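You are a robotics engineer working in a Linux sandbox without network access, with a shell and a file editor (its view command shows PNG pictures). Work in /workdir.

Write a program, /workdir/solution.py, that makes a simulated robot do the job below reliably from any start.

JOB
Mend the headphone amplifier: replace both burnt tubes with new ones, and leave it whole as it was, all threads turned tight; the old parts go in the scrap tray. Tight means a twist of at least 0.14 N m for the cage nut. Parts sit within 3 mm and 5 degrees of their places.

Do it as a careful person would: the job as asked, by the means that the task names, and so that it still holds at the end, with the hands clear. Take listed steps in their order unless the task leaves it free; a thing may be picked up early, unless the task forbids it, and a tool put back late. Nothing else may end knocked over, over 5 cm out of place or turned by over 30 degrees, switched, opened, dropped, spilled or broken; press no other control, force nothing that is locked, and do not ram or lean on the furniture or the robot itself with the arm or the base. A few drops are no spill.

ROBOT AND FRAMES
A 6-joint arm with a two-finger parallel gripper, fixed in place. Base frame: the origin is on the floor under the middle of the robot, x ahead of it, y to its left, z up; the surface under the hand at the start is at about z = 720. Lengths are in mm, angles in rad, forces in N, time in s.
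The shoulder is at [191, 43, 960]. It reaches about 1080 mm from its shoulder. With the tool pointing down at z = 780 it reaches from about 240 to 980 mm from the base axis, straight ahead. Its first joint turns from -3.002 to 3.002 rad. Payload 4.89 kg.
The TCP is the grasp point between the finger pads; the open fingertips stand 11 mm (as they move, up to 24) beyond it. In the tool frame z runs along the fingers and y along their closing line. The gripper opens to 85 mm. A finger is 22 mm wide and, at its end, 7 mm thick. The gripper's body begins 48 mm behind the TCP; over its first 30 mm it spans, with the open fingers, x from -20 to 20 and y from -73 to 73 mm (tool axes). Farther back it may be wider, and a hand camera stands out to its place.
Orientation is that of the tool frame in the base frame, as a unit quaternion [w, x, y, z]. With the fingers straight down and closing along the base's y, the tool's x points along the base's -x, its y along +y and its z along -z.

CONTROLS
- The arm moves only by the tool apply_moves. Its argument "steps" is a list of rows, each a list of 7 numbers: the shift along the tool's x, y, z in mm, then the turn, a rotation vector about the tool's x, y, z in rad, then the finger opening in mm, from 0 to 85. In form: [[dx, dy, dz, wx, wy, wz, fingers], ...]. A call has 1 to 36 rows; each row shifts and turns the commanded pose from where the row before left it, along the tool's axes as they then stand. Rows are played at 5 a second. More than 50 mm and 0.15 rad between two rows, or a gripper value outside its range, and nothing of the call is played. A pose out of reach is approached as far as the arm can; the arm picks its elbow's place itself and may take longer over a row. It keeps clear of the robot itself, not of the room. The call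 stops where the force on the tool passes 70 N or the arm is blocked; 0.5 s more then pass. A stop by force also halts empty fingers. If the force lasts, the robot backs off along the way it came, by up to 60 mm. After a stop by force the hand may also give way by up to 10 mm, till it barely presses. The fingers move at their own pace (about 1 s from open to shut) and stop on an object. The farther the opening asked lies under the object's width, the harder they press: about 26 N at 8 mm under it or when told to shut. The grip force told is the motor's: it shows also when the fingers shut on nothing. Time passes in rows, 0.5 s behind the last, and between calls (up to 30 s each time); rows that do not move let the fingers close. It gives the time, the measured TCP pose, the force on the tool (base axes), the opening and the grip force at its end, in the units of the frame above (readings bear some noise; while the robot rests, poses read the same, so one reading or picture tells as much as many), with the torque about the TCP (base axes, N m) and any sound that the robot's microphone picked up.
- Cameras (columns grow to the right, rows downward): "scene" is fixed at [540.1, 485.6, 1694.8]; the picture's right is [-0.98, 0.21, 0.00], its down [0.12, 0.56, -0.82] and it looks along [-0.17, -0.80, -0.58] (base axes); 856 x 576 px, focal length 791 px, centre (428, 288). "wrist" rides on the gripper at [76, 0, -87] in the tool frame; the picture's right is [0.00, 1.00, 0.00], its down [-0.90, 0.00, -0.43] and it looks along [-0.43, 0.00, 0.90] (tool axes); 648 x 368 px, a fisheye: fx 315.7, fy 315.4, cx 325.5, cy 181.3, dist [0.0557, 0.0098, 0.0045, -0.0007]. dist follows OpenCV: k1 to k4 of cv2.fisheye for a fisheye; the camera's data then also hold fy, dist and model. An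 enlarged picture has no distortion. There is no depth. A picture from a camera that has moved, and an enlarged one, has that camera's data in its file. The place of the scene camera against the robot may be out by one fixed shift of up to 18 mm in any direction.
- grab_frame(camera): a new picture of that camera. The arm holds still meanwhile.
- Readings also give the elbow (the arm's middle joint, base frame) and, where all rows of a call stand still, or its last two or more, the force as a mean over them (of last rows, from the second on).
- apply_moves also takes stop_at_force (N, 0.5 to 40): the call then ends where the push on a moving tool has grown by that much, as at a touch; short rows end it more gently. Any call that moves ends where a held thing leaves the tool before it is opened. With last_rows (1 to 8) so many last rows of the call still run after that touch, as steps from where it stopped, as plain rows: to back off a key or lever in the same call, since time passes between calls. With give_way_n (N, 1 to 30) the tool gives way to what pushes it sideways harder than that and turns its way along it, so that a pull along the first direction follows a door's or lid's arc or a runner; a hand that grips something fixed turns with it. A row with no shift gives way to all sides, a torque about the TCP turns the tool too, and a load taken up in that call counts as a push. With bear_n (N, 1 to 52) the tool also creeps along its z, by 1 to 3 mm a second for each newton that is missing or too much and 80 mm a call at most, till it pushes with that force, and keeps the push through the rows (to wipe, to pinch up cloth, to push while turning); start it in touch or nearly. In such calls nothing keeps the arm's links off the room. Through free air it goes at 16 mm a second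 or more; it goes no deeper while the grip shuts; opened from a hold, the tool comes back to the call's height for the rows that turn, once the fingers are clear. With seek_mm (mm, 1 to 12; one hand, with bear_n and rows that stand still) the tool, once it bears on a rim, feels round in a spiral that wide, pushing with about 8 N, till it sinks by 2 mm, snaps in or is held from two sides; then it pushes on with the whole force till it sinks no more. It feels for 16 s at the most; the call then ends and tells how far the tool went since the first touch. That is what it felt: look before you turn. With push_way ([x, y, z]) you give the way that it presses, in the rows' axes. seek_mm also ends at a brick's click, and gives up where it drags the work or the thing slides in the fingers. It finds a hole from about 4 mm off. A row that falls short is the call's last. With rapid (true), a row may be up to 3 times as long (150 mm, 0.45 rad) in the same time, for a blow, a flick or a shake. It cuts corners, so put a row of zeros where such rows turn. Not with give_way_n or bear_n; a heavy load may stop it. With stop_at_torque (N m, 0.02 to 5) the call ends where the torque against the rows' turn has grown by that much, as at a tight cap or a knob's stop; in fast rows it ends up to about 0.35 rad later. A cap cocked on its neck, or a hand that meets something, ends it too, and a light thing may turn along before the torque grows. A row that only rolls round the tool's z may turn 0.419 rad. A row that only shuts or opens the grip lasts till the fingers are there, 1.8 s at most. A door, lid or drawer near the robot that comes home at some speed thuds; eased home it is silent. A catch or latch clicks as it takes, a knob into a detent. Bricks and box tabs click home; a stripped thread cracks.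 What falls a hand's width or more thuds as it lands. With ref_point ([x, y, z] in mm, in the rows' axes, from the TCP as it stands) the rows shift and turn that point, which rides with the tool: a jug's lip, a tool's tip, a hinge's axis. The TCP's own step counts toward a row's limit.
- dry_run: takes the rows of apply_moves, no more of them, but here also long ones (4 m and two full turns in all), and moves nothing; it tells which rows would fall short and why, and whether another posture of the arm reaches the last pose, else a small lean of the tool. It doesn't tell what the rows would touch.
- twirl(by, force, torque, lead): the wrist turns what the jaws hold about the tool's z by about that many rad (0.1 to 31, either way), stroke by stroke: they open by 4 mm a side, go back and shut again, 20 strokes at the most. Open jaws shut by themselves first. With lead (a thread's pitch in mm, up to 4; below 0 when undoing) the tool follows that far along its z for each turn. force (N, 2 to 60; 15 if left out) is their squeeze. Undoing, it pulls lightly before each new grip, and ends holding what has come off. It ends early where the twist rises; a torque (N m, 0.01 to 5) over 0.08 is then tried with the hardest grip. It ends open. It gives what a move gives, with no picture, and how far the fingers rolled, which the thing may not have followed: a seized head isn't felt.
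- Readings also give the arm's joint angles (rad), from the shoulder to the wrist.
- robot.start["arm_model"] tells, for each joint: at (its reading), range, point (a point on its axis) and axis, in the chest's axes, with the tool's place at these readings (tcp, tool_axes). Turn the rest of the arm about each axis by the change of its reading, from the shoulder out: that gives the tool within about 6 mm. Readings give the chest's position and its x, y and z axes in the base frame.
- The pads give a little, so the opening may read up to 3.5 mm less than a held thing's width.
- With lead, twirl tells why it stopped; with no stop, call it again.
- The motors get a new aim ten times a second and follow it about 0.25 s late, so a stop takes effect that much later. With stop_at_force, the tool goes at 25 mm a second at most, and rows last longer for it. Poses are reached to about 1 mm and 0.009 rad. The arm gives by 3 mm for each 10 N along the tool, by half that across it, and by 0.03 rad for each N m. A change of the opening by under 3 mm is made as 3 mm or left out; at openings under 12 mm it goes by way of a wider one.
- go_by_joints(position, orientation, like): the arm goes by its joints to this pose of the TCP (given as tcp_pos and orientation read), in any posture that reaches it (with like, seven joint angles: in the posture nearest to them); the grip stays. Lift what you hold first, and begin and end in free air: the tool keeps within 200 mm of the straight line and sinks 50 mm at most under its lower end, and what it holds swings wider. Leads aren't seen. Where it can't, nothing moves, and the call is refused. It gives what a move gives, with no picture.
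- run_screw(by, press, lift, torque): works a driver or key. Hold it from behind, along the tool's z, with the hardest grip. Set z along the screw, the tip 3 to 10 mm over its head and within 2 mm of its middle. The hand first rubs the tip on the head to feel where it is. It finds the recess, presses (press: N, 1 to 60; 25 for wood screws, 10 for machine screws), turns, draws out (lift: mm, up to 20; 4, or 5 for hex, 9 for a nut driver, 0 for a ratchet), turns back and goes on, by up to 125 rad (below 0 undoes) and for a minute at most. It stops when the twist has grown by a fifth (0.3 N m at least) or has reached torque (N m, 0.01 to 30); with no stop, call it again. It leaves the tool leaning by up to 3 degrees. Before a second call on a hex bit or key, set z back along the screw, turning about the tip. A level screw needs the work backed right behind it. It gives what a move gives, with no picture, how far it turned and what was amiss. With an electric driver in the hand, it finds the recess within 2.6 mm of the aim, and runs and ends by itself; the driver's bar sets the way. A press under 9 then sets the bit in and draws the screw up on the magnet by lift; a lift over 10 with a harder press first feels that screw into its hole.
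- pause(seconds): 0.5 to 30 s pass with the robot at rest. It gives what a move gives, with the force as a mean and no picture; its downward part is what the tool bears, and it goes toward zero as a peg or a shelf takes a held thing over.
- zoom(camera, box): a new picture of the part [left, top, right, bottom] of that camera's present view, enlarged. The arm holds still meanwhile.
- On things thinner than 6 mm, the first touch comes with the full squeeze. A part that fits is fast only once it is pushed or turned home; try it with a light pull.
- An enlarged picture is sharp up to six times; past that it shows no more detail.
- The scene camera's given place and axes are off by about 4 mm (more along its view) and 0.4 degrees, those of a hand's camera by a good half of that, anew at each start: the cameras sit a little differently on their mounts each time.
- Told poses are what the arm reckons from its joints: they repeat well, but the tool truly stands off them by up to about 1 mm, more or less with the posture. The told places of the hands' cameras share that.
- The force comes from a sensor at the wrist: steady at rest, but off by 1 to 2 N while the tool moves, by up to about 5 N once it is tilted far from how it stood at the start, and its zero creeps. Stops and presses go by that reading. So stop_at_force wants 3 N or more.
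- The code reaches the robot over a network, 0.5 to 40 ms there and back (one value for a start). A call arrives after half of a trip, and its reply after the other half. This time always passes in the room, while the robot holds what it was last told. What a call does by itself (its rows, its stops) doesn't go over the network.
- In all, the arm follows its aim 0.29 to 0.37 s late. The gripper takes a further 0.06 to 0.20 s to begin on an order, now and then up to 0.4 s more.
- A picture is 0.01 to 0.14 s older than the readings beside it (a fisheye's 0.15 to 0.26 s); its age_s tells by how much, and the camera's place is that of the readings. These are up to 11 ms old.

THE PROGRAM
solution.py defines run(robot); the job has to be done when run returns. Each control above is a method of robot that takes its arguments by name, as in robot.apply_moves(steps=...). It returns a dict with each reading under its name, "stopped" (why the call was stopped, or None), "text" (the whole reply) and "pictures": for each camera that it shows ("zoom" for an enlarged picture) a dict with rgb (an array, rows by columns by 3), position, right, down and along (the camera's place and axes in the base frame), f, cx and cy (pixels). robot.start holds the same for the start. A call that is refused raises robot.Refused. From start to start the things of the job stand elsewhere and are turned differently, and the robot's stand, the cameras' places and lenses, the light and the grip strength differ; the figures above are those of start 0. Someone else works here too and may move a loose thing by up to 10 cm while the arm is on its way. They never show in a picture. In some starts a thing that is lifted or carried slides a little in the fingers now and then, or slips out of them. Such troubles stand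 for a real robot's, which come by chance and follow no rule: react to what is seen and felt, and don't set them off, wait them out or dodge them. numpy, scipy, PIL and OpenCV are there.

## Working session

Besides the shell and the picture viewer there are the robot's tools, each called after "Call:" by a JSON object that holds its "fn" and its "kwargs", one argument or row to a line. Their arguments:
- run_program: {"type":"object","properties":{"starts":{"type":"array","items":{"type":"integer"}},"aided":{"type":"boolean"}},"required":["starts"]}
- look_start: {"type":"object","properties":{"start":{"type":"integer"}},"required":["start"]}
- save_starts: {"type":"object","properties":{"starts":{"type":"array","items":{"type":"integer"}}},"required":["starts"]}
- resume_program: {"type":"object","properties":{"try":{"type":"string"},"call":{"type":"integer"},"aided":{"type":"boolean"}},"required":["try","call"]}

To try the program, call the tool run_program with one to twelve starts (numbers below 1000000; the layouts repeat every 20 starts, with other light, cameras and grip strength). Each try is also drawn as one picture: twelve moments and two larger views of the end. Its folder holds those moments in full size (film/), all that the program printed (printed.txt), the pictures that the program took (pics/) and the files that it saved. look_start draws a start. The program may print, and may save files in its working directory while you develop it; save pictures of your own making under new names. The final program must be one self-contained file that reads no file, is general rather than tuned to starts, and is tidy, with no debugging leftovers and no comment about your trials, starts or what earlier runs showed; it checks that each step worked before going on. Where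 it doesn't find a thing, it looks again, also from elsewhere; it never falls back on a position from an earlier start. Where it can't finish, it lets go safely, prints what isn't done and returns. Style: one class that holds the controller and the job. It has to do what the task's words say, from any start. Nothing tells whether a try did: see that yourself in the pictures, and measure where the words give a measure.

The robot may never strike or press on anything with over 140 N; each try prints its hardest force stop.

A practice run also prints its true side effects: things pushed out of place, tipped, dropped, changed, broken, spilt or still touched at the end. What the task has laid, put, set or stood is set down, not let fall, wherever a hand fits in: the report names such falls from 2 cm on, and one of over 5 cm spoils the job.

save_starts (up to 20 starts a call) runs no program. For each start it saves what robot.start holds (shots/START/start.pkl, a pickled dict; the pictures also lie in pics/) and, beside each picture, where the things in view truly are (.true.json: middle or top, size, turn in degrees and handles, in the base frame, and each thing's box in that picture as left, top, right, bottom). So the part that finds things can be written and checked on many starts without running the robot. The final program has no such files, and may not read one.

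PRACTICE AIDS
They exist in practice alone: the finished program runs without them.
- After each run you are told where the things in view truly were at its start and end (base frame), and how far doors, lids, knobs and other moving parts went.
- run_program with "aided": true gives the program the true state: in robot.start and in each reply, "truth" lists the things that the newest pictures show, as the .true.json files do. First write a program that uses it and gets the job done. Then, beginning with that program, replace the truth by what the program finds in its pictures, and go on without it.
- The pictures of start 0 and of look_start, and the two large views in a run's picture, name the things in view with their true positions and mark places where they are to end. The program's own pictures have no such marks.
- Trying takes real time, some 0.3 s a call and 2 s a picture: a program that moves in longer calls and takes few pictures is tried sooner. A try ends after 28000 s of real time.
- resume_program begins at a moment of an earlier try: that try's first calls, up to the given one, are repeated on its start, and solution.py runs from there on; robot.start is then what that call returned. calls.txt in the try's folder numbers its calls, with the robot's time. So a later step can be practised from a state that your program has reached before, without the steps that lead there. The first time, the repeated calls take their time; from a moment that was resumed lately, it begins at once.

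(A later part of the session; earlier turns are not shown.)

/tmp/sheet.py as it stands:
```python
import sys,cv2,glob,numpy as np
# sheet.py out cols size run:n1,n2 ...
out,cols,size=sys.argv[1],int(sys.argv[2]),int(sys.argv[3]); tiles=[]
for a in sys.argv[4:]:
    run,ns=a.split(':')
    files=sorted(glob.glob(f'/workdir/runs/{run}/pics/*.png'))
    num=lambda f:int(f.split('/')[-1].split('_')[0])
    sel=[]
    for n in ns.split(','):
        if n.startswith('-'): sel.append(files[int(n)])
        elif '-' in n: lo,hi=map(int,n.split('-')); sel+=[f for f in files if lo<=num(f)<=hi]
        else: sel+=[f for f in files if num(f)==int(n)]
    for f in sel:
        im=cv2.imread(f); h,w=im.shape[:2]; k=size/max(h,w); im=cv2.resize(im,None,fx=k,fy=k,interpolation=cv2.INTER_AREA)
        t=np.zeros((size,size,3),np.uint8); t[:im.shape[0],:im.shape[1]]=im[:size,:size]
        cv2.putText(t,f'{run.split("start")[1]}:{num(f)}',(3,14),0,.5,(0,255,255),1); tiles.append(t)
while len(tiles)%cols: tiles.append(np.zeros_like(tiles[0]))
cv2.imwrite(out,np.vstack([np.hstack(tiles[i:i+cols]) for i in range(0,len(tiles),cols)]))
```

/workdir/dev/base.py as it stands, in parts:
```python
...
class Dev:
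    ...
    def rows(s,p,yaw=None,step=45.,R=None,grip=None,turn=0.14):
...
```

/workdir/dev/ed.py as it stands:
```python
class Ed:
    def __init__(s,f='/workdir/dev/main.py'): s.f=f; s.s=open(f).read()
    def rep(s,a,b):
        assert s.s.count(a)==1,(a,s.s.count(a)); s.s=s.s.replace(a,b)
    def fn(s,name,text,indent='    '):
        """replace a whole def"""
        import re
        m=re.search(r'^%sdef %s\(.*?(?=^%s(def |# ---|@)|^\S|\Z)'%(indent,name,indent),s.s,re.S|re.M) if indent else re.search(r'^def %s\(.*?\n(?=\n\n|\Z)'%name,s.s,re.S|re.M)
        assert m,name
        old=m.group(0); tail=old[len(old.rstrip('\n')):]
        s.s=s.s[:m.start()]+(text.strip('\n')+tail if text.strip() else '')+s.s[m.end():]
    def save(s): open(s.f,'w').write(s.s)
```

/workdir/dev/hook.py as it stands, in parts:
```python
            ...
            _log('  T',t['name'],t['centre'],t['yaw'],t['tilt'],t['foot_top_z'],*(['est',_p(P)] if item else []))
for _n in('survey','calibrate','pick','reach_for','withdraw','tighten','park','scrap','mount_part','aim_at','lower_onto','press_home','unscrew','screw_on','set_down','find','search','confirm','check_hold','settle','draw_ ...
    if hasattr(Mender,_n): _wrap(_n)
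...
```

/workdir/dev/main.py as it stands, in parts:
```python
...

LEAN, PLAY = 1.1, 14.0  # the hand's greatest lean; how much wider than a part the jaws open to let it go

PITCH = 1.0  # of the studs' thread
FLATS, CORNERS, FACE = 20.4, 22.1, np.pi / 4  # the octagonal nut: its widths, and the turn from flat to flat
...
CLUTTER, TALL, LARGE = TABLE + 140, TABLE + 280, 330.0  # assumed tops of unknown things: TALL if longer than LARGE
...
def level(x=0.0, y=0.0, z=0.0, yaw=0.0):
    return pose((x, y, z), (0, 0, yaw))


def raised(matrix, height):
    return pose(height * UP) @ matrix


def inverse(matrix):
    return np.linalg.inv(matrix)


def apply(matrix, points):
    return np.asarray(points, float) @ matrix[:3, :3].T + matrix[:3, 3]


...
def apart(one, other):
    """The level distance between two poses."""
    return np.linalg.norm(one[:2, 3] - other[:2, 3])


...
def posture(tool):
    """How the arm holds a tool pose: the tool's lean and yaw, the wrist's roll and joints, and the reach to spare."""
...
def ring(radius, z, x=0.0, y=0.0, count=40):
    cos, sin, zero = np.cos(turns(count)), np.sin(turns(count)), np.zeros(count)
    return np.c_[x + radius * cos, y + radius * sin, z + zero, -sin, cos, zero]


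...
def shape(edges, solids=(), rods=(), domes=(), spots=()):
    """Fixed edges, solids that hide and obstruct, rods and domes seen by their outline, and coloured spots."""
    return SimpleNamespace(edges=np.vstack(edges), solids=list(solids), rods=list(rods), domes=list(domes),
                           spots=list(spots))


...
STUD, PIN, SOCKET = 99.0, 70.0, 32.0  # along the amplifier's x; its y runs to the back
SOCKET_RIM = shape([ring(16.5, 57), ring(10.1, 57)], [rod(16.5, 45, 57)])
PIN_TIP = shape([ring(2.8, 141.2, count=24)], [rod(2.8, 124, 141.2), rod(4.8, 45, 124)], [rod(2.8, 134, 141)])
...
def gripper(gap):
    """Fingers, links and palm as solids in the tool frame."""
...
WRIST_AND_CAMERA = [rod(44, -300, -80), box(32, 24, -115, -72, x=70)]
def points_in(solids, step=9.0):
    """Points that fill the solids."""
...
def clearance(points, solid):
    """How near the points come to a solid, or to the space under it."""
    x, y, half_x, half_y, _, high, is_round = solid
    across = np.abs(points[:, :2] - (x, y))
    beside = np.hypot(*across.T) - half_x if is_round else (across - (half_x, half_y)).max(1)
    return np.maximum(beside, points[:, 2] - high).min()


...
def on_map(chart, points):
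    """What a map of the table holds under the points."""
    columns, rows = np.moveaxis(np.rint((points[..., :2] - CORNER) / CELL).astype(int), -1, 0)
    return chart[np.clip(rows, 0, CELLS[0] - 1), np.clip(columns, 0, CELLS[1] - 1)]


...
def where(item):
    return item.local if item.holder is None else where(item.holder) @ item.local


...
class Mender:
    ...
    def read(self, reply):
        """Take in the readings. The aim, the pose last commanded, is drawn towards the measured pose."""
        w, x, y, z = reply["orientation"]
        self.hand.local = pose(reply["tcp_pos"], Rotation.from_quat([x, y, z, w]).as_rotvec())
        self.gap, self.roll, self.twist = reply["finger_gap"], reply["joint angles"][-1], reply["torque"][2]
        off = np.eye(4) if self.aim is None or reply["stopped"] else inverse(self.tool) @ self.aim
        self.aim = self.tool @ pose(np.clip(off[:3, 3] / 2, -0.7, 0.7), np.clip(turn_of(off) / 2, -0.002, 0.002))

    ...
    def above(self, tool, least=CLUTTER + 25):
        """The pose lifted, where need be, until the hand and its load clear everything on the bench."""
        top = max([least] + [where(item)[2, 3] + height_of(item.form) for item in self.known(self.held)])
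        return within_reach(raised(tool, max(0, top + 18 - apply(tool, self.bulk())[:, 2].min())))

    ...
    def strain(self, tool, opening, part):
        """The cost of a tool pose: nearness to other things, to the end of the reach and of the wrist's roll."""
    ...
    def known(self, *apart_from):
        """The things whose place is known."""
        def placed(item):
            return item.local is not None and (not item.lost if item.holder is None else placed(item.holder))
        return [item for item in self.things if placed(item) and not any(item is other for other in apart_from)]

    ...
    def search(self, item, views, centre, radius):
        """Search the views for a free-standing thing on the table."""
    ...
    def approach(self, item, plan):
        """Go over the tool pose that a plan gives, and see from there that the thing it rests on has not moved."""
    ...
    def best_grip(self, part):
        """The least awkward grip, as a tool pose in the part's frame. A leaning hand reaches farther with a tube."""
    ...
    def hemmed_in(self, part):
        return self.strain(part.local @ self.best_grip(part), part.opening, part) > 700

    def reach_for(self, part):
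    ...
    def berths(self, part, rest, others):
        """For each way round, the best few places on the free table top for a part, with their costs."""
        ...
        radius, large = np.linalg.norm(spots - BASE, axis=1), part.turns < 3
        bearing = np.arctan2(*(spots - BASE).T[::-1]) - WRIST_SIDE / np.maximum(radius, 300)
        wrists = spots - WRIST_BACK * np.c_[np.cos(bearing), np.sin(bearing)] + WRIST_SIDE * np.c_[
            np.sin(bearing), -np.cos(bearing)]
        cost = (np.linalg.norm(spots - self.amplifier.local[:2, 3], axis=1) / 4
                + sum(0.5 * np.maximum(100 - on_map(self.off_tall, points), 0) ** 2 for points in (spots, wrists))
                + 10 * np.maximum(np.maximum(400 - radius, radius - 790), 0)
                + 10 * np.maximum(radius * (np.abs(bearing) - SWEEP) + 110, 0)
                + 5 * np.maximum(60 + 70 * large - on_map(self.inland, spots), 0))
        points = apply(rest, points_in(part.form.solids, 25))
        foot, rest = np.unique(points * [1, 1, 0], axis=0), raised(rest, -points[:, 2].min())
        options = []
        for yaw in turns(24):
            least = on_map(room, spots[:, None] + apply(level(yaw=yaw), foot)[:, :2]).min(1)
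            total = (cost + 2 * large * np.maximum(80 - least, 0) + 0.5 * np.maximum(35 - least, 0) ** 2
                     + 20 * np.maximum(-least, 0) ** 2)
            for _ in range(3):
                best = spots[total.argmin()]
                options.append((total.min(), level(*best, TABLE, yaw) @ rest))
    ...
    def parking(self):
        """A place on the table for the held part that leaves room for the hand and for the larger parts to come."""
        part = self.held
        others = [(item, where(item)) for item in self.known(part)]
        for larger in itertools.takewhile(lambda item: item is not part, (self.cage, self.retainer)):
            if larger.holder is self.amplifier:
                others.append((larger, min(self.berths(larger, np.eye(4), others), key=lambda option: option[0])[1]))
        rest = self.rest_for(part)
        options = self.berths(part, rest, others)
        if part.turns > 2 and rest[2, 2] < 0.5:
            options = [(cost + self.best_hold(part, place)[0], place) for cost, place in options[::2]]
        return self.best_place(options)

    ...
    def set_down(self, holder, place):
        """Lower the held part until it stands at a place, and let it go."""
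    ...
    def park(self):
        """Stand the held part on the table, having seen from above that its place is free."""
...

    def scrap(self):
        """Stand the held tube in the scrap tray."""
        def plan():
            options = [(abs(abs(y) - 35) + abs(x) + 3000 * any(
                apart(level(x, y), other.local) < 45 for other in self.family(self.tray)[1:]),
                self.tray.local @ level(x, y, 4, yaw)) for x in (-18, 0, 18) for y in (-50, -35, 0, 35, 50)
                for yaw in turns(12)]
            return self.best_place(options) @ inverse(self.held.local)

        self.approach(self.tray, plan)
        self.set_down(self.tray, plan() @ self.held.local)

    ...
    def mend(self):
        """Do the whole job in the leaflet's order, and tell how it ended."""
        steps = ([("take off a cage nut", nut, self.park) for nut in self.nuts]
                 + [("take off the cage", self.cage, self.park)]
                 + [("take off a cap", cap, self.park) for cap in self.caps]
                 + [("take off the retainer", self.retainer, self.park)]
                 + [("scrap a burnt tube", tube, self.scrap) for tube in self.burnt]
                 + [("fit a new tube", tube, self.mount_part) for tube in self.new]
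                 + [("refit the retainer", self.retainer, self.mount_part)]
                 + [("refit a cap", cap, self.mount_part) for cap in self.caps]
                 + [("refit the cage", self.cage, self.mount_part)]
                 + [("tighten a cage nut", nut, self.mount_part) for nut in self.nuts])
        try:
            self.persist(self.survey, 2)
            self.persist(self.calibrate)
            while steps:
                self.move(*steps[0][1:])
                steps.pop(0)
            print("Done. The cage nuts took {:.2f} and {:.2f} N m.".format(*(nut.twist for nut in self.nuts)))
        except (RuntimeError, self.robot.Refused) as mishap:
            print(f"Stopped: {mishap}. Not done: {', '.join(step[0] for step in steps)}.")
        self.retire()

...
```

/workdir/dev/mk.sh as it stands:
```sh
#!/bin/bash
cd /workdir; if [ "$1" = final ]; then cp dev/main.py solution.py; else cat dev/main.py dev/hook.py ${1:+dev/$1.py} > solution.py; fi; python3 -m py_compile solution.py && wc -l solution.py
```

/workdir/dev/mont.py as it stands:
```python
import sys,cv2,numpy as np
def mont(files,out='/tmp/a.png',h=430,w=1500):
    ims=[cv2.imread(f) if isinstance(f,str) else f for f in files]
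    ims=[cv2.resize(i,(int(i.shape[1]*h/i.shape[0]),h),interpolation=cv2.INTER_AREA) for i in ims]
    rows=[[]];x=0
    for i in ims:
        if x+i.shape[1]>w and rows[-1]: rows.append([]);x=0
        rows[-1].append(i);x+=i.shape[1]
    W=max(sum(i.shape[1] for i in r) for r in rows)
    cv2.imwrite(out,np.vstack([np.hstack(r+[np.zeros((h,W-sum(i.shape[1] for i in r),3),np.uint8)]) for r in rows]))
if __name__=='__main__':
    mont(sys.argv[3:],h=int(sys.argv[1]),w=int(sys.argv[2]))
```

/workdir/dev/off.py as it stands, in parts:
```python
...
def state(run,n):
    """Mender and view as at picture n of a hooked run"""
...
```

```bash
cd /workdir && for f in runs/*/log.txt; do grep -A3 "left the tool" $f | grep -q MISHAP && { grep -B3 -A3 "g 0.0 .*left the tool" $f | grep -E "^ *[0-9]+ +[0-9.]+ +(\.|MISHAP)" | cut -c1-150 | sed "s|^|$(dirname $f | cut -d/ -f2) |"; }; done; echo; echo "tube carries:"; grep -c "> pick .* tube" runs/*/log.txt | awk -F: '{s+=$2} END{print s}'; for k in "cage nut" "cage$" "cap" "retainer"; do echo -n "$k: "; cat runs/*/log.txt | grep -cE "> pick $k"; done; grep -B8 -h "  hold" runs/*/log.txt | grep -E "  hold" | awk '{z=$6+0; if ((z>28.5&&z<55)||(z>66&&z<100)||z>138) print}' | head -30
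```

```text
009_start10  100  236.7   . 1  [484.9, 571.9, 903.3] F [0.4, 0.7, 0.3] Tz 0.03 g 14.1 j7 -1.688  
009_start10  101  239.8  . 33 {'stop_at_force': 30} [484.8, 571.7, 955.8] F [-0.1, 0.0, -0.5] Tz 0.01 g 0.0 j7 -1.688 in row 14: the held thing left the tool; the
009_start10  101  239.8  MISHAP the cage slipped out of the fingers
010_start15  311  570.3  . 1  [148.8, 641.4, 856.1] F [-0.3, 0.6, 0.3] Tz 0.05 g 14.0 j7 -2.182  
010_start15  312  571.7  . 4 {'stop_at_force': 30} [149.1, 641.4, 870.8] F [0.1, -0.1, -3.7] Tz 0.03 g 14.0 j7 -2.183  
010_start15  313  573.1  . 18  [149.3, 641.8, 999.0] F [0.1, -0.1, -0.8] Tz 0.02 g 0.0 j7 -2.183 in row 5: the held thing left the tool; the commanded pose is now
010_start15  313  573.1  MISHAP the cage slipped out of the fingers
010_start23  250  472.1  . 1  [539.5, -360.9, 745.0] F [-0.6, -0.5, 0.3] Tz 0.0 g 34.0 j7 0.703  
010_start23  251  473.5  . 4 {'stop_at_force': 30} [539.9, -361.0, 759.6] F [-0.6, -0.8, -0.8] Tz -0.01 g 34.0 j7 0.703  
010_start23  252  474.9  . 18  [539.6, -361.1, 902.0] F [-0.2, 0.0, 0.0] Tz 0.0 g 0.0 j7 0.702 in row 5: the held thing left the tool; the commanded pose is now t
010_start23  252  474.9  MISHAP the retainer slipped out of the fingers
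010_start25  253  497.3  . 1  [550.2, -309.7, 745.5] F [1.0, 0.1, 0.6] Tz 0.02 g 34.0 j7 -0.796  
010_start25  254  498.8  . 4 {'stop_at_force': 30} [550.3, -309.7, 759.8] F [0.2, -0.5, -1.3] Tz 0.01 g 34.0 j7 -0.796  
010_start25  255  500.6  . 23  [550.0, -311.7, 928.2] F [0.5, -0.1, -0.2] Tz 0.0 g 0.0 j7 -0.791 in row 7: the held thing left the tool; the commanded pose is now
010_start25  255  500.6  MISHAP the retainer slipped out of the fingers
010_start27  131  247.9   . 7 {'stop_at_force': 6} [544.1, 221.4, 902.6] F [-1.0, 1.1, 0.7] Tz -0.01 g 36.4 j7 -1.384  
010_start27  132  249.3  . 1  [544.0, 221.3, 902.7] F [-1.1, 1.0, 0.7] Tz -0.02 g 13.9 j7 -1.389  
010_start27  133  251.5  . 33 {'stop_at_force': 30} [544.0, 221.4, 936.2] F [-0.8, 0.1, 0.3] Tz -0.04 g 0.0 j7 -1.388 in row 9: the held thing left the tool; the 
010_start27  133  251.5  MISHAP the cage slipped out of the fingers
015_start0  137  265.0   . 7 {'stop_at_force': 6} [263.6, -505.1, 903.4] F [0.1, -0.1, -0.3] Tz 0.01 g 37.2 j7 -1.923  
015_start0  138  266.3  . 1  [263.5, -504.2, 903.2] F [-1.2, 2.2, 0.0] Tz 0.02 g 14.1 j7 -1.923  
015_start0  139  270.6  . 33 {'stop_at_force': 30} [263.8, -505.7, 977.6] F [0.0, 0.0, -0.3] Tz -0.02 g 0.0 j7 -1.923 in row 20: the held thing left the tool; th
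015_start0  139  270.6  MISHAP the cage slipped out of the fingers
016_start12  113  227.0   . 6 {'stop_at_force': 4} [498.1, 285.4, 915.8] F [-0.4, 1.0, -0.6] Tz 0.01 g 20.5 j7 -2.925  
016_start12  114  228.6  . 5 {'stop_at_force': 30} [498.3, 285.0, 936.1] F [-0.2, 0.5, -0.6] Tz 0.01 g 20.5 j7 -2.925  
016_start12  115  233.9  . 24  [138.3, 670.4, 1041.7] F [0.1, 0.9, -0.3] Tz 0.02 g 0.0 j7 -2.674 in row 24: the held thing left the tool; the commanded pose is no
016_start12  115  233.9  MISHAP the cage nut slipped out of the fingers
017_start43  289  544.3  . 1  [20.8, -790.9, 744.8] F [0.2, -0.8, 0.9] Tz 0.0 g 34.0 j7 -0.218  
017_start43  290  545.8  . 4 {'stop_at_force': 30} [21.0, -790.9, 759.3] F [0.2, 0.1, -0.6] Tz 0.0 g 34.0 j7 -0.218  
017_start43  291  550.4  . 24  [282.0, -523.6, 1042.6] F [0.1, -0.6, 0.2] Tz 0.02 g 0.0 j7 0.803 in row 21: the held thing left the tool; the commanded pose is no
017_start43  291  550.4  MISHAP the retainer slipped out of the fingers
018_start14  218  417.5   . 6 {'stop_at_force': 6} [495.8, 395.4, 879.5] F [0.4, -0.6, 0.7] Tz 0.0 g 29.6 j7 -1.342  
018_start14  219  418.8  . 1  [496.6, 395.8, 880.0] F [2.8, 0.0, 0.7] Tz 0.01 g 16.0 j7 -1.342  
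018_start14  220  420.3  . 7 {'stop_at_force': 30} [495.5, 395.8, 901.7] F [0.0, -0.3, -0.5] Tz 0.0 g 0.0 j7 -1.34 in row 6: the held thing left the tool; the com
018_start14  220  420.3  MISHAP the cap slipped out of the fingers
019_start12  201  427.2   . 9  [117.3, 650.1, 798.3] F [-0.7, 0.0, -1.4] Tz -0.06 g 29.0 j7 -0.565  
019_start12  202  429.7   . 9 {'stop_at_force': 6} [109.3, 680.4, 766.4] F [-0.8, -0.1, -1.3] Tz -0.06 g 29.0 j7 -0.527  
019_start12  203  432.2   . 9 {'stop_at_force': 6} [104.8, 697.9, 747.9] F [-0.6, -0.4, -1.6] Tz -0.06 g 29.0 j7 -0.508  
019_start12  204  433.4   . 1  [104.8, 697.7, 748.3] F [-0.6, 0.0, -1.5] Tz -0.05 g 0.0 j7 -0.508 in row 1: the held thing left the tool; the commanded pose is no
019_start12  204  433.4   MISHAP the jaws did not get hold of the cage nut

tube carries:
196
cage nut: 264
cage$: 137
cap: 219
retainer: 123
 253  485.4     hold (0.1 -0.4 30.2 y-0.0 t0.2)
 314  587.2     hold (-0.4 0.6 138.4 y-0.1 t0.4)
 318  594.7     hold (-0.3 0.3 138.5 y-0.1 t0.3)
 222  441.9     hold (-0.1 -0.7 66.1 y-0.0 t0.9)
 312  611.5     hold (0.5 1.4 67.1 y-0.0 t0.5)
 402  732.6     hold (0.9 -0.4 143.1 y-179.9 t0.2)
 406  740.5     hold (0.9 -0.1 143.4 y-179.9 t0.1)
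 400  740.3     hold (-0.4 0.9 28.6 y-0.0 t0.4)
 289  536.3     hold (-0.8 -0.3 71.8 y-0.0 t0.6)
 285  555.1     hold (-0.3 -0.7 68.0 y0.0 t0.3)
 392 1027.6     hold (-0.7 0.4 67.3 y0.0 t0.1)
 273  518.9     hold (-0.7 1.0 69.6 y0.0 t0.3)
 258  488.9     hold (-0.2 -1.0 69.6 y0.0 t0.1)
 342  614.8     hold (-1.5 -1.4 138.6 y-179.9 t0.3)
 346  622.6     hold (-1.9 -1.4 138.7 y-179.9 t0.2)
 345  643.8     hold (-1.5 1.0 140.7 y179.9 t0.3)
 351  653.6     hold (-1.3 1.3 140.7 y179.8 t0.3)
 473  910.5     hold (-0.9 -0.1 142.4 y0.0 t0.3)
 479  919.9     hold (-0.7 0.1 142.3 y0.0 t0.3)
```

```bash
cd /workdir && cat dev/off.py; cat /tmp/t38.py | head -50
```

```text
import sys,pickle,cv2,time,glob,numpy as np
sys.path.insert(0,'/workdir/dev')
import main as V
from main import *
from mont import mont
np.set_printoptions(precision=2,suppress=True,linewidth=190)
class Fake:
    Refused=KeyError
    def __init__(s): s.start=pickle.load(open('/workdir/shots/0/start.pkl','rb'))
def old(m,run,tag):
    d=pickle.load(open(f'/workdir/runs/{run}/x_{tag}.pkl','rb')); d['rgb']=cv2.imread(f'/workdir/runs/{run}/x_{tag}.png')[:,:,::-1]
    T=np.eye(4); T[:3,:3]=d['R']; T[:3,3]=d['p']; m.hand.local=m.aim=T; m.gap=d['gap']
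    if m.green is None: m.green=table_green(d)
    v=make_view(d,m.mount,m.green); v.hand=[(gripper(d['gap']),T,.8)]; v.truth=d['truth']; v.rgb=d['rgb']; return v
def state(run,n):
    """Mender and view as at picture n of a hooked run"""
    f=glob.glob(f'/workdir/runs/{run}*')[0]; s=pickle.load(open(f'{f}/v{n:04d}.pkl','rb')); m=Mender(Fake())
    d=dict(s['pic']); d['rgb']=cv2.imread(f'{f}/v{n:04d}.jpg')[:,:,::-1]
    m.hand.local=m.aim=s['tool']; m.gap=s['gap']; m.mount=s['mount']; m.green=s['green']; m.opening=s['opening']; m.roll=s['roll']
    m.free=np.unpackbits(s['free'])[:CELLS[0]*CELLS[1]].reshape(CELLS)>0; m.elbow_room=s['room'].astype(np.float32); cl=np.uint8(s['room']==0); m.off_clutter=-depth_in(cl); m.off_tall=-depth_in(cv2.drawContours(np.zeros(CELLS,np.uint8),[o for o in cv2.findContours(cl,cv2.RETR_EXTERNAL,cv2.CHAIN_APPROX_SIMPLE)[0] if CELL*max(cv2.minAreaRect(o)[1])>LARGE],-1,1,cv2.FILLED))
    m.inland=CELL*cv2.distanceTransform(cv2.fillConvexPoly(np.zeros(CELLS,np.uint8),cv2.convexHull(np.argwhere(m.free)[:,::-1].astype(np.int32)),1),cv2.DIST_L2,3)
    for t,(nm,h,l,lost) in zip(m.things,s['things']):
        t.holder=None if h is None else m.hand if h=='hand' else m.things[h]; t.local=l; t.lost=lost
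        if h=='hand': m.held=t
    v=make_view(d,m.mount,m.green); v.tool=m.tool; v.hand=[(gripper(m.gap),m.tool,.8)]; v.truth=s['truth']; v.rgb=d['rgb']; return m,v
def draw(v,items,k=1,spots=False):
    im=cv2.resize(np.ascontiguousarray(v.rgb[:,:,::-1]).astype(np.uint8),None,fx=k,fy=k,interpolation=cv2.INTER_CUBIC)
    for form,place in items:
        p,px,n,sc=visible_edges(v,form,place)
        if len(p):
            off,w=edge_offsets(v,px,n,np.maximum(.45*sc,1.65))
            for q,o,ww,s in zip(px,off,w,sc):
                cv2.circle(im,tuple(np.round(((q+.5)*k-.5)*8).astype(int)),10,(0,255,0) if ww>.5 and abs(o)<.65*max(.45*s,1.65) else (0,0,255),-1,cv2.LINE_AA,3)
        if spots:
            for s in form.spots:
                q=project(v,apply(place,[s[:3]])); l=likeness(sample(v.tone,q[None])[0,0],s[3])
                cv2.circle(im,tuple(np.round((q[0]+.5)*k).astype(int)),4,(255,255,0) if l>.5 else (255,0,255),1)
    return im
def tr(v,name): return [t for t in v.truth if t['name']==name and 'centre' in t]
import sys,re; sys.path.insert(0,'/workdir/dev')
from off import *
seen=set()
def gaps(m,tool,op,part):
    arm=posture(tool); pts=np.vstack([apply(tool,points_in(gripper(op)+WRIST_AND_CAMERA)),*(j+ring(45,-45,count=6)[:,:3] for j in arm.joints)])
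    g=min(min(clearance(apply(inverse(where(i)),pts),s) for s in i.form.solids) for i in m.known(part))
    return g,np.maximum(on_map(m.off_clutter,pts),pts[:,2]-CLUTTER).min(),np.maximum(on_map(m.off_tall,pts),pts[:,2]-TALL).min()
for f in sorted(glob.glob('/workdir/runs/0[012][01789]_*/log.txt'))[::-1]:
    run=f.split('/')[-2]; lay=int(run.split('start')[1])%20
    if lay in seen or run[:3] in('018','019') and 0: continue
    seen.add(lay); L=open(f).read(); n=int(re.search(r'fit v(\d+)',L[L.index('> pick'):]).group(1))
    m,v=state(run,n); cl=np.uint8(m.off_clutter<=0)
    sizes=sorted(int(CELL*max(cv2.minAreaRect(o)[1])) for o in cv2.findContours(cl,cv2.RETR_EXTERNAL,cv2.CHAIN_APPROX_SIMPLE)[0])[-3:]
    out=[]
    for part in [*m.nuts,m.cage,*m.caps,m.retainer]:
        g=m.best_grip(part); m.roll=posture(where(part)@g).roll; part.holder,part.local,m.held,m.gap=m.hand,inverse(g),part,part.width
        P=m.parking(); part.holder,part.local,m.held=None,P,None; T=P@g
        out.append('%.0f:%.0f/%.0f/%.0f'%(m.strain(T,part.opening,part),*np.minimum(gaps(m,T,part.opening,part),99)))
    for t in m.new[:1]:
        T=where(t)@m.best_grip(t); out.append('T%.0f/%.0f/%.0f'%tuple(np.minimum(gaps(m,T,t.opening,t),99)))
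    print(lay,sizes,' '.join(out))
```

```bash
cd /workdir && python3 /tmp/sheet.py /tmp/a.png 3 520 021_start61:212,210,228
```

```text
(no output)
```

View /workdir/runs/021_start62/film/09_708s.png

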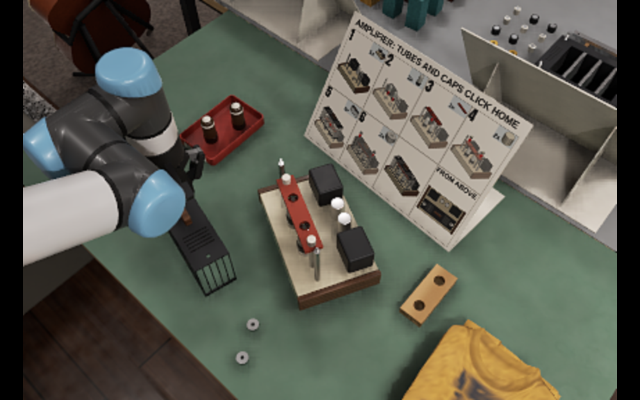

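```bash
cd /workdir && cat > /tmp/t52.py <<'EOF'
import sys,re; sys.path.insert(0,'/workdir/dev')
from off import *
seen=set()
def gaps(m,tool,op,part):
    arm=posture(tool); pts=np.vstack([apply(tool,points_in(gripper(op)+WRIST_AND_CAMERA)),*(j+ring(45,-45,count=6)[:,:3] for j in arm.joints)])
    g=min(min(clearance(apply(inverse(where(i)),pts),s) for s in i.form.solids) for i in m.known(part))
    return g,np.maximum(on_map(m.off_clutter,pts),pts[:,2]-CLUTTER).min(),np.maximum(on_map(m.off_tall,pts),pts[:,2]-TALL).min()
for f in sorted(glob.glob('/workdir/runs/0[012][01789]_*/log.txt'))[::-1]:
    run=f.split('/')[-2]; lay=int(run.split('start')[1])%20
    if lay in seen: continue
    seen.add(lay); L=open(f).read(); n=int(re.search(r'fit v(\d+)',L[L.index('> pick'):]).group(1))
    m,v=state(run,n)
    for part in [*m.nuts,m.cage,*m.caps]:
        g=m.best_grip(part); m.roll=posture(where(part)@g).roll; part.holder,part.local,m.held,m.gap=m.hand,inverse(g),part,part.width
        P=m.parking(); part.holder,part.local,m.held=None,P,None
    part=m.retainer; g=m.best_grip(part); out=[]
    T=m.amplifier.local@level(0,81.2,96.4)@g
    out.append('%.0f:%.0f/%.0f/%.0f'%(m.strain(T,48,part),*np.minimum(gaps(m,T,48,part),199)))
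    out.append('spare %.0f, up90 %.0f, shift at above %.0f roll %.2f bearing %.2f'%(posture(T).spare,posture(raised(T,90)).spare,apart(m.above(T),T),posture(T).roll,posture(T).bearing))
    a=[(m.strain(where(t)@m.best_grip(t),44,t)) for t in m.burnt]
    part.local=level(0,81.2,96.4)
    b=[(m.strain(where(t)@m.best_grip(t),44,t)) for t in m.burnt]
    part.holder,part.local=None,level(0,2000,720)
    a=[(m.strain(where(t)@m.best_grip(t),44,t)) for t in m.burnt]
    print(lay,' '.join(out),np.round(a),np.round(b))
EOF
python3 /tmp/t52.py
```

```text
3 239:10/100/100 spare 287, up90 260, shift at above 0 roll 0.94 bearing -1.30 [3. 2.] [3. 2.]
18 237:10/101/101 spare 287, up90 259, shift at above 0 roll 2.47 bearing -0.94 [2. 1.] [2. 1.]
16 237:10/72/72 spare 163, up90 141, shift at above 0 roll 2.00 bearing -0.22 [3. 2.] [3. 2.]
14 238:10/49/48 spare 224, up90 199, shift at above 0 roll 1.87 bearing 0.58 [3. 2.] [3. 2.]
13 238:10/149/149 spare 290, up90 277, shift at above 0 roll 1.87 bearing -1.06 [3. 2.] [3. 2.]
1 239:10/135/135 spare 267, up90 296, shift at above 0 roll 1.33 bearing 0.67 [78. 44.] [78. 44.]
19 238:10/110/110 spare 250, up90 225, shift at above 0 roll 1.19 bearing -0.11 [3. 2.] [3. 2.]
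15 238:10/73/73 spare 190, up90 166, shift at above 0 roll 1.18 bearing 0.79 [79. 43.] [79. 43.]
12 239:10/128/199 spare 274, up90 292, shift at above 0 roll 1.36 bearing 0.54 [ 3. 44.] [ 3. 44.]
0 239:10/185/185 spare 292, up90 264, shift at above 0 roll 1.26 bearing -1.39 [3. 2.] [3. 2.]
11 237:10/67/67 spare 99, up90 79, shift at above 0 roll 1.89 bearing -0.31 [79. 43.] [79. 43.]
10 238:10/55/55 spare 123, up90 102, shift at above 0 roll 1.46 bearing 0.76 [167. 141.] [167. 141.]
9 238:10/119/119 spare 220, up90 195, shift at above 0 roll 0.77 bearing 0.30 [168. 142.] [168. 142.]
8 239:10/167/167 spare 277, up90 250, shift at above 0 roll 1.15 bearing -0.36 [3. 2.] [3. 2.]
7 238:10/80/80 spare 288, up90 280, shift at above 0 roll -1.41 bearing 0.15 [3. 2.] [3. 2.]
6 237:10/191/191 spare 272, up90 295, shift at above 0 roll 1.97 bearing -0.21 [3. 2.] [3. 2.]
5 238:10/114/114 spare 182, up90 159, shift at above 0 roll 0.72 bearing -1.03 [2. 1.] [2. 1.]
4 238:10/132/196 spare 255, up90 286, shift at above 0 roll 1.62 bearing 0.77 [4. 2.] [4. 2.]
2 237:10/62/62 spare 68, up90 49, shift at above 0 roll 1.84 bearing 0.56 [167. 141.] [167. 141.]
17 238:10/144/169 spare 235, up90 210, shift at above 0 roll 1.45 bearing 0.81 [167. 141.] [167. 141.]
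```

```bash
cd /workdir && cp dev/main.py dev/main_021.py && cat > /tmp/t53.py <<'EOF'
import sys,re; sys.path.insert(0,'/workdir/dev')
from off import *
seen=set(); rows=[]
def gaps(m,tool,op,part):
    arm=posture(tool); pts=np.vstack([apply(tool,points_in(gripper(op)+WRIST_AND_CAMERA)),*(j+ring(45,-45,count=6)[:,:3] for j in arm.joints)])
    return min(np.maximum(on_map(m.off_tall,pts),pts[:,2]-TALL).min(),99)
for f in sorted(glob.glob('/workdir/runs/0[012][01789]_*/log.txt'))[::-1]:
    run=f.split('/')[-2]; lay=int(run.split('start')[1])%20
    if lay in seen: continue
    seen.add(lay); L=open(f).read(); n=int(re.search(r'fit v(\d+)',L[L.index('> pick'):]).group(1))
    m,v=state(run,n); out=[]
    for part in [*m.nuts,m.cage,*m.caps,m.retainer]:
        g=m.best_grip(part); m.roll=posture(where(part)@g).roll; part.holder,part.local,m.held,m.gap=m.hand,inverse(g),part,part.width
        P=m.parking(); part.holder,part.local,m.held=None,P,None; T=P@g
        out.append('%3.0f:in%3.0f/d%3.0f/t%2.0f/c%3.0f'%(m.strain(T,part.opening,part),min(on_map(m.inland,P[:3,3]),999),apart(P,m.amplifier.local),gaps(m,T,part.opening,part),min(on_map(m.off_clutter,P[:3,3]),999)))
    rows.append((lay,' '.join(out)))
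for r in sorted(rows): print('%2d'%r[0],r[1])
EOF
python3 /tmp/t53.py > /tmp/before.txt; cat > /tmp/e52.py <<'EOF'
import sys; sys.path.insert(0,'/workdir/dev')
from ed import Ed
e=Ed()
e.rep('''LEAN, PLAY = 1.1, 14.0  # the hand's greatest lean; how much wider than a part the jaws open to let it go
''','''LEAN, PLAY = 1.1, 14.0  # the hand's greatest lean; how much wider than a part the jaws open to let it go
CRAMPED = 700.0  # the strain above which the hand has too little room
''')
e.rep('''part.opening, part) > 700
''','''part.opening, part) > CRAMPED
''')
e.rep('''SOCKET_RIM = shape(''','''SHELF = level(0, 81.2, 96.4)  # midway between the tops of its two transformers
SOCKET_RIM = shape(''')
e.rep('''        """A place on the table for the held part that leaves room for the hand and for the larger parts to come."""
''','''        """A place on the table for the held part that leaves room for the hand, and for the cage if it is to come."""
''')
e.rep('''        for larger in itertools.takewhile(lambda item: item is not part, (self.cage, self.retainer)):
            if larger.holder is self.amplifier:
                others.append((larger, min(self.berths(larger, np.eye(4), others), key=lambda option: option[0])[1]))
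''','''        if self.cage.holder is self.amplifier:
            others.append((self.cage, min(self.berths(self.cage, np.eye(4), others), key=lambda option: option[0])[1]))
''')
e.rep('''                + 5 * np.maximum(60 + 70 * large - on_map(self.inland, spots), 0))
''','''                + 5 * np.maximum(60 + 70 * large - on_map(self.inland, spots), 0)
                + 0.6 * np.maximum(140 - on_map(self.inland, spots), 0))
''')
e.rep('''    def scrap(self):
''','''    def shelve(self):
        """Lay the thin retainer across the transformers, where the fingers can reach past its lower edge."""
        def target():
            return self.amplifier.local @ SHELF @ inverse(self.held.local)

        if self.strain(target(), self.gap + PLAY, self.held) > CRAMPED:
            self.park()
        else:
            self.approach(self.amplifier, target)
            self.set_down(self.amplifier, self.amplifier.local @ SHELF)

    def scrap(self):
''')
e.rep('''self.retainer, self.park)]''','''self.retainer, self.shelve)]''')
e.save()
EOF
python3 /tmp/e52.py; python3 /tmp/t53.py > /tmp/after.txt; cat /tmp/before.txt; echo; cat /tmp/after.txt
```

```text
 0  49:in199/d226/t99/c 89  51:in331/d255/t55/c101   0:in306/d232/t66/c123  74:in110/d207/t99/c 71  49:in251/d227/t99/c143 143:in135/d283/t99/c154
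 1  45:in 68/d214/t99/c266  70:in260/d427/t99/c 67   8:in171/d295/t99/c137  59:in183/d201/t99/c 68 103:in231/d205/t99/c 73 343:in335/d213/t32/c 89
 2  50:in116/d183/t99/c292  47:in 62/d238/t99/c314   0:in137/d223/t99/c206  47:in281/d198/t99/c207  68:in 96/d222/t99/c252 135:in137/d279/t99/c113
 3  42:in320/d195/t62/c105  41:in134/d144/t99/c151  18:in115/d288/t99/c172  72:in121/d111/t99/c211  71:in 43/d483/t99/c 63 231:in148/d412/t38/c100
 4  41:in 75/d363/t99/c165  42:in123/d406/t99/c 98  10:in267/d287/t99/c199  45:in 60/d411/t99/c 71  48:in233/d416/t99/c 80 136:in313/d234/t46/c110
 5  41:in340/d207/t73/c123  42:in103/d219/t99/c184   2:in128/d179/t99/c209  58:in 62/d179/t99/c324  46:in 66/d351/t99/c 93 127:in130/d281/t99/c 94
 6  45:in119/d185/t99/c119  41:in329/d233/t76/c134   2:in339/d222/t76/c143  47:in244/d205/t99/c142  50:in105/d223/t99/c201 129:in134/d318/t99/c 93
 7  42:in178/d194/t99/c185  48:in244/d220/t66/c116  12:in149/d561/t99/c171  46:in162/d140/t99/c215  46:in188/d258/t99/c183 130:in137/d275/t99/c 85
 8  46:in177/d222/t99/c 76  46:in 72/d226/t99/c112  13:in162/d254/t99/c158  58:in 72/d294/t99/c 74  65:in 62/d354/t99/c 67 216:in344/d219/t38/c100
 9  41:in172/d138/t99/c167  41:in119/d152/t99/c201   4:in272/d235/t99/c203  51:in229/d136/t99/c162  51:in186/d189/t99/c110 134:in177/d435/t57/c 81
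10  42:in135/d143/t99/c325  42:in 80/d348/t99/c100  11:in130/d226/t99/c171  45:in294/d202/t99/c170  53:in244/d204/t99/c153 133:in155/d241/t99/c149
11  42:in 72/d211/t99/c296  47:in100/d220/t99/c207   1:in138/d196/t99/c236  46:in 62/d347/t99/c133  77:in148/d199/t99/c167 133:in138/d280/t99/c 85
12  43:in 66/d438/t99/c100  43:in196/d419/t99/c 99  10:in196/d281/t99/c236  47:in128/d427/t99/c 82  72:in 53/d303/t99/c 66 142:in329/d245/t46/c121
13  41:in327/d221/t53/c107  47:in114/d197/t99/c112   0:in285/d228/t80/c164  48:in183/d210/t99/c 96  70:in 87/d259/t99/c 68 143:in 87/d282/t99/c157
14  41:in274/d214/t99/c184  46:in123/d163/t99/c333   2:in151/d218/t99/c192  47:in110/d308/t99/c105  47:in116/d180/t99/c287 147:in171/d232/t99/c137
15  41:in103/d152/t99/c322  41:in 96/d219/t99/c257   2:in149/d306/t99/c121  46:in 75/d266/t99/c141  45:in103/d294/t99/c 76 132:in164/d183/t99/c149
16  46:in115/d230/t99/c208  45:in 67/d336/t99/c102   1:in172/d174/t99/c191  66:in181/d206/t99/c176  46:in 57/d299/t99/c163 132:in143/d305/t99/c 91
17  48:in 66/d221/t99/c 76  59:in258/d248/t99/c 78  13:in203/d254/t99/c196  49:in 80/d408/t99/c 86  46:in 66/d454/t99/c 67 176:in333/d210/t41/c107
18  44:in114/d246/t99/c198  45:in128/d301/t99/c125   3:in327/d201/t62/c157  51:in101/d365/t99/c 81  71:in162/d336/t99/c 73 139:in151/d198/t99/c142
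19  50:in320/d220/t48/c134  51:in 62/d322/t99/c 68   3:in124/d291/t99/c116  56:in110/d116/t99/c344  51:in 91/d128/t99/c302 144:in110/d219/t99/c131

 0  45:in142/d234/t99/c199  53:in185/d220/t99/c 84   0:in306/d232/t66/c123  49:in244/d227/t99/c133  52:in318/d242/t57/c114 138:in151/d326/t99/c107
 1  43:in333/d201/t48/c103  49:in333/d234/t48/c103   8:in171/d295/t99/c137  59:in183/d201/t99/c 68  56:in267/d422/t99/c 76 128:in212/d436/t55/c 89
 2  46:in185/d224/t99/c137  42:in226/d262/t99/c 80   1:in130/d213/t99/c224  52:in137/d213/t99/c195  47:in116/d194/t99/c265 147:in 96/d294/t99/c143
 3  42:in320/d195/t62/c105  41:in134/d144/t99/c151  18:in115/d288/t99/c172  72:in121/d111/t99/c211 182:in244/d402/t99/c 55 231:in148/d412/t38/c100
 4  41:in333/d194/t94/c151  43:in340/d199/t89/c152  10:in267/d287/t99/c199  46:in327/d210/t99/c155  56:in308/d251/t48/c101 180:in171/d414/t99/c 75
 5  41:in340/d207/t73/c123  42:in144/d223/t99/c150   2:in135/d169/t99/c214  46:in205/d228/t99/c132  45:in164/d277/t99/c 80 150:in 60/d399/t99/c 81
 6  42:in234/d219/t99/c118  41:in329/d233/t76/c134   2:in339/d222/t76/c143  51:in138/d193/t99/c110  47:in143/d238/t99/c167 132:in153/d328/t99/c 81
 7  42:in178/d194/t99/c185  41:in157/d224/t99/c123  12:in149/d561/t99/c171  46:in162/d140/t99/c215  46:in260/d212/t48/c103 140:in 80/d294/t99/c120
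 8  41:in315/d191/t67/c124  41:in325/d202/t62/c119  13:in162/d254/t99/c158  46:in315/d215/t57/c115  46:in325/d221/t72/c128 143:in129/d217/t99/c 87
 9  41:in172/d138/t99/c167  43:in186/d189/t99/c110   4:in272/d235/t99/c203  50:in138/d130/t99/c209  53:in229/d136/t99/c162 134:in177/d435/t57/c 81
10  42:in135/d139/t99/c329  41:in142/d164/t99/c261  11:in130/d226/t99/c171  45:in155/d193/t99/c203  46:in203/d214/t99/c155 221:in149/d314/t99/c 73
11  47:in148/d223/t99/c138  57:in205/d225/t99/c110   1:in138/d189/t99/c246  52:in158/d280/t99/c 72  52:in110/d212/t99/c203 141:in 62/d349/t99/c103
12  42:in308/d194/t99/c169  42:in313/d209/t99/c162  10:in196/d281/t99/c236  48:in315/d253/t55/c110  50:in315/d272/t48/c103 177:in149/d434/t99/c 79
13  41:in327/d221/t53/c107  54:in142/d208/t99/c101   0:in285/d228/t80/c164  62:in 87/d214/t99/c226  57:in135/d338/t99/c 77 142:in 53/d366/t99/c114
14  44:in178/d223/t99/c144  41:in212/d269/t99/c 80   2:in151/d218/t99/c192  49:in123/d167/t99/c305  51:in281/d207/t99/c194 143:in110/d253/t99/c174
15  41:in144/d146/t99/c210  41:in164/d183/t99/c149   2:in149/d306/t99/c121  49:in137/d121/t99/c274  45:in116/d139/t99/c331 225:in157/d256/t99/c 73
16  46:in143/d226/t99/c177  49:in201/d227/t99/c143   1:in172/d174/t99/c191  46:in229/d279/t99/c 88  46:in153/d282/t99/c110 166:in 57/d418/t99/c 84
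17  41:in333/d194/t66/c121  59:in258/d248/t99/c 78  13:in203/d254/t99/c196  53:in320/d188/t75/c130  61:in340/d215/t46/c116 135:in 53/d483/t99/c 82
18  42:in185/d138/t99/c190  42:in144/d208/t99/c138   3:in327/d201/t62/c157  47:in142/d309/t99/c105  68:in121/d225/t99/c216 145:in 73/d352/t99/c119
19  44:in148/d222/t99/c107  54:in320/d220/t48/c134   3:in124/d291/t99/c116  56:in110/d116/t99/c344  52:in100/d215/t99/c145 143:in 62/d186/t99/c238
```

```bash
cd /workdir && cat > /tmp/e53.py <<'EOF'
import sys; sys.path.insert(0,'/workdir/dev')
from ed import Ed
e=Ed()
e.rep('''                + 0.6 * np.maximum(140 - on_map(self.inland, spots), 0))
''','''                + 0.6 * np.maximum(130 - on_map(np.minimum(self.inland, self.off_tall - 60), spots), 0))
''')
e.save()
EOF
python3 /tmp/e53.py; python3 /tmp/t53.py
```

```text
 0  45:in135/d226/t99/c209  53:in185/d220/t99/c 84   0:in306/d232/t66/c123  49:in244/d227/t99/c133  47:in162/d286/t99/c149 131:in128/d518/t99/c 96
 1  43:in333/d201/t48/c103  49:in333/d234/t48/c103   8:in171/d295/t99/c137  59:in183/d201/t99/c 68  47:in 75/d204/t99/c270 128:in199/d446/t68/c 89
 2  46:in212/d225/t99/c123  46:in137/d224/t99/c181   1:in130/d213/t99/c224  45:in116/d194/t99/c265  45:in144/d270/t99/c117 141:in 68/d323/t99/c140
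 3  42:in320/d195/t62/c105  41:in134/d144/t99/c151  18:in115/d288/t99/c172  72:in121/d111/t99/c211  71:in 43/d483/t99/c 63 231:in148/d412/t38/c100
 4  43:in333/d193/t99/c161  42:in333/d192/t94/c151  10:in267/d287/t99/c199  47:in327/d203/t89/c155  48:in233/d416/t99/c 80 135:in103/d429/t99/c 86
 5  41:in151/d227/t99/c140  41:in322/d227/t99/c146   2:in135/d169/t99/c214  46:in178/d274/t99/c 80  45:in123/d290/t99/c 87 150:in 60/d399/t99/c 81
 6  42:in215/d221/t99/c100  51:in129/d194/t99/c110   2:in339/d222/t76/c143  50:in263/d206/t99/c159  47:in134/d239/t99/c169 132:in153/d328/t99/c 81
 7  42:in171/d187/t99/c192  41:in157/d224/t99/c123  12:in149/d561/t99/c171  46:in162/d140/t99/c215  49:in183/d251/t99/c187 140:in 80/d294/t99/c120
 8  46:in177/d222/t99/c 76  55:in110/d228/t99/c 86  13:in162/d254/t99/c158  45:in315/d189/t72/c129  46:in315/d193/t66/c121 203:in 53/d376/t99/c 74
 9  41:in172/d138/t99/c167  41:in119/d152/t99/c201   4:in272/d235/t99/c203  51:in229/d136/t99/c162  51:in186/d189/t99/c110 134:in177/d435/t57/c 81
10  42:in135/d139/t99/c329  42:in135/d152/t99/c298  11:in130/d226/t99/c171  45:in155/d172/t99/c231  47:in169/d209/t99/c176 156:in142/d310/t99/c 83
11  47:in148/d223/t99/c138  57:in205/d225/t99/c110   1:in138/d189/t99/c246  52:in110/d212/t99/c203  50:in158/d280/t99/c 72 141:in 62/d349/t99/c103
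12  43:in301/d187/t99/c169  41:in313/d200/t99/c164  10:in196/d281/t99/c236  56:in306/d219/t99/c164  48:in217/d416/t99/c114 137:in 94/d435/t99/c 89
13  49:in142/d208/t99/c101  42:in128/d331/t99/c 86   0:in285/d228/t80/c164  62:in 87/d214/t99/c226  47:in 87/d268/t99/c171 145:in 53/d380/t99/c109
14  44:in178/d223/t99/c144  41:in212/d269/t99/c 80   2:in151/d218/t99/c192  49:in123/d167/t99/c305  48:in130/d214/t99/c200 137:in 96/d340/t99/c 83
15  42:in130/d141/t99/c243  41:in151/d167/t99/c176   2:in149/d306/t99/c121  48:in123/d131/t99/c307  46:in192/d198/t99/c121 146:in 75/d321/t99/c 81
16  46:in143/d226/t99/c177  49:in201/d227/t99/c143   1:in172/d174/t99/c191  46:in229/d279/t99/c 88  46:in153/d282/t99/c110 166:in 57/d418/t99/c 84
17  54:in258/d248/t99/c 78  44:in333/d194/t66/c121  13:in203/d254/t99/c196  63:in 87/d208/t99/c 73  55:in320/d188/t75/c130 135:in 53/d483/t99/c 82
18  42:in185/d138/t99/c190  42:in137/d206/t99/c142   1:in299/d218/t87/c171  69:in144/d258/t99/c 83  46:in114/d346/t99/c 89 142:in 94/d253/t99/c213
19  44:in148/d222/t99/c107  41:in 91/d221/t99/c149   3:in124/d291/t99/c116  56:in110/d116/t99/c344  51:in 91/d128/t99/c302 419:in 81/d539/t99/c 64
```

```bash
cd /workdir && sed -i "s/'park','scrap',/'park','shelve','scrap',/" dev/hook.py && dev/mk.sh && cat dev/rec.sh
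```

```text
1583 solution.py
#!/bin/bash
for d in /workdir/runs/$1*; do echo "== $(basename $d)"; grep -E "LOCATED|MISHAP|GAVEUP|RESTING|HOLD |REFUSED|MOVED|TIGHT|Traceback" $d/log.txt | python3 -c "
import sys,re
o=[]
for l in sys.stdin:
    w=l.split(); n=w[0]
    if 'RESTING' in l: o.append('s'+w[4])
    elif 'LOCATED' in l:
        ax=float(re.findall(r'-?[\d.]+',l.split('axis')[1])[2]); t=re.findall(r'\(\[.*?\], \S+ (\d+)\)',l); o.append('%s:%s/%s'%(n,'U' if ax>.9 else 'D' if ax<-.9 else 'L',','.join(t)))
    elif 'HOLD' in l: o.append('h(%s,%s)'%(w[-3],w[-1]))
    elif 'slipped' in l: o.append('\n  '+n+' '+' '.join(w[4:6]))
    elif 'TIGHT' in l: o.append('T'+w[-1])
    else: o.append('['+n+' '+' '.join(w[2:]).replace('MISHAP ','')[:60]+']')
print(' '.join(o)[:${2:-900}])"; done
```

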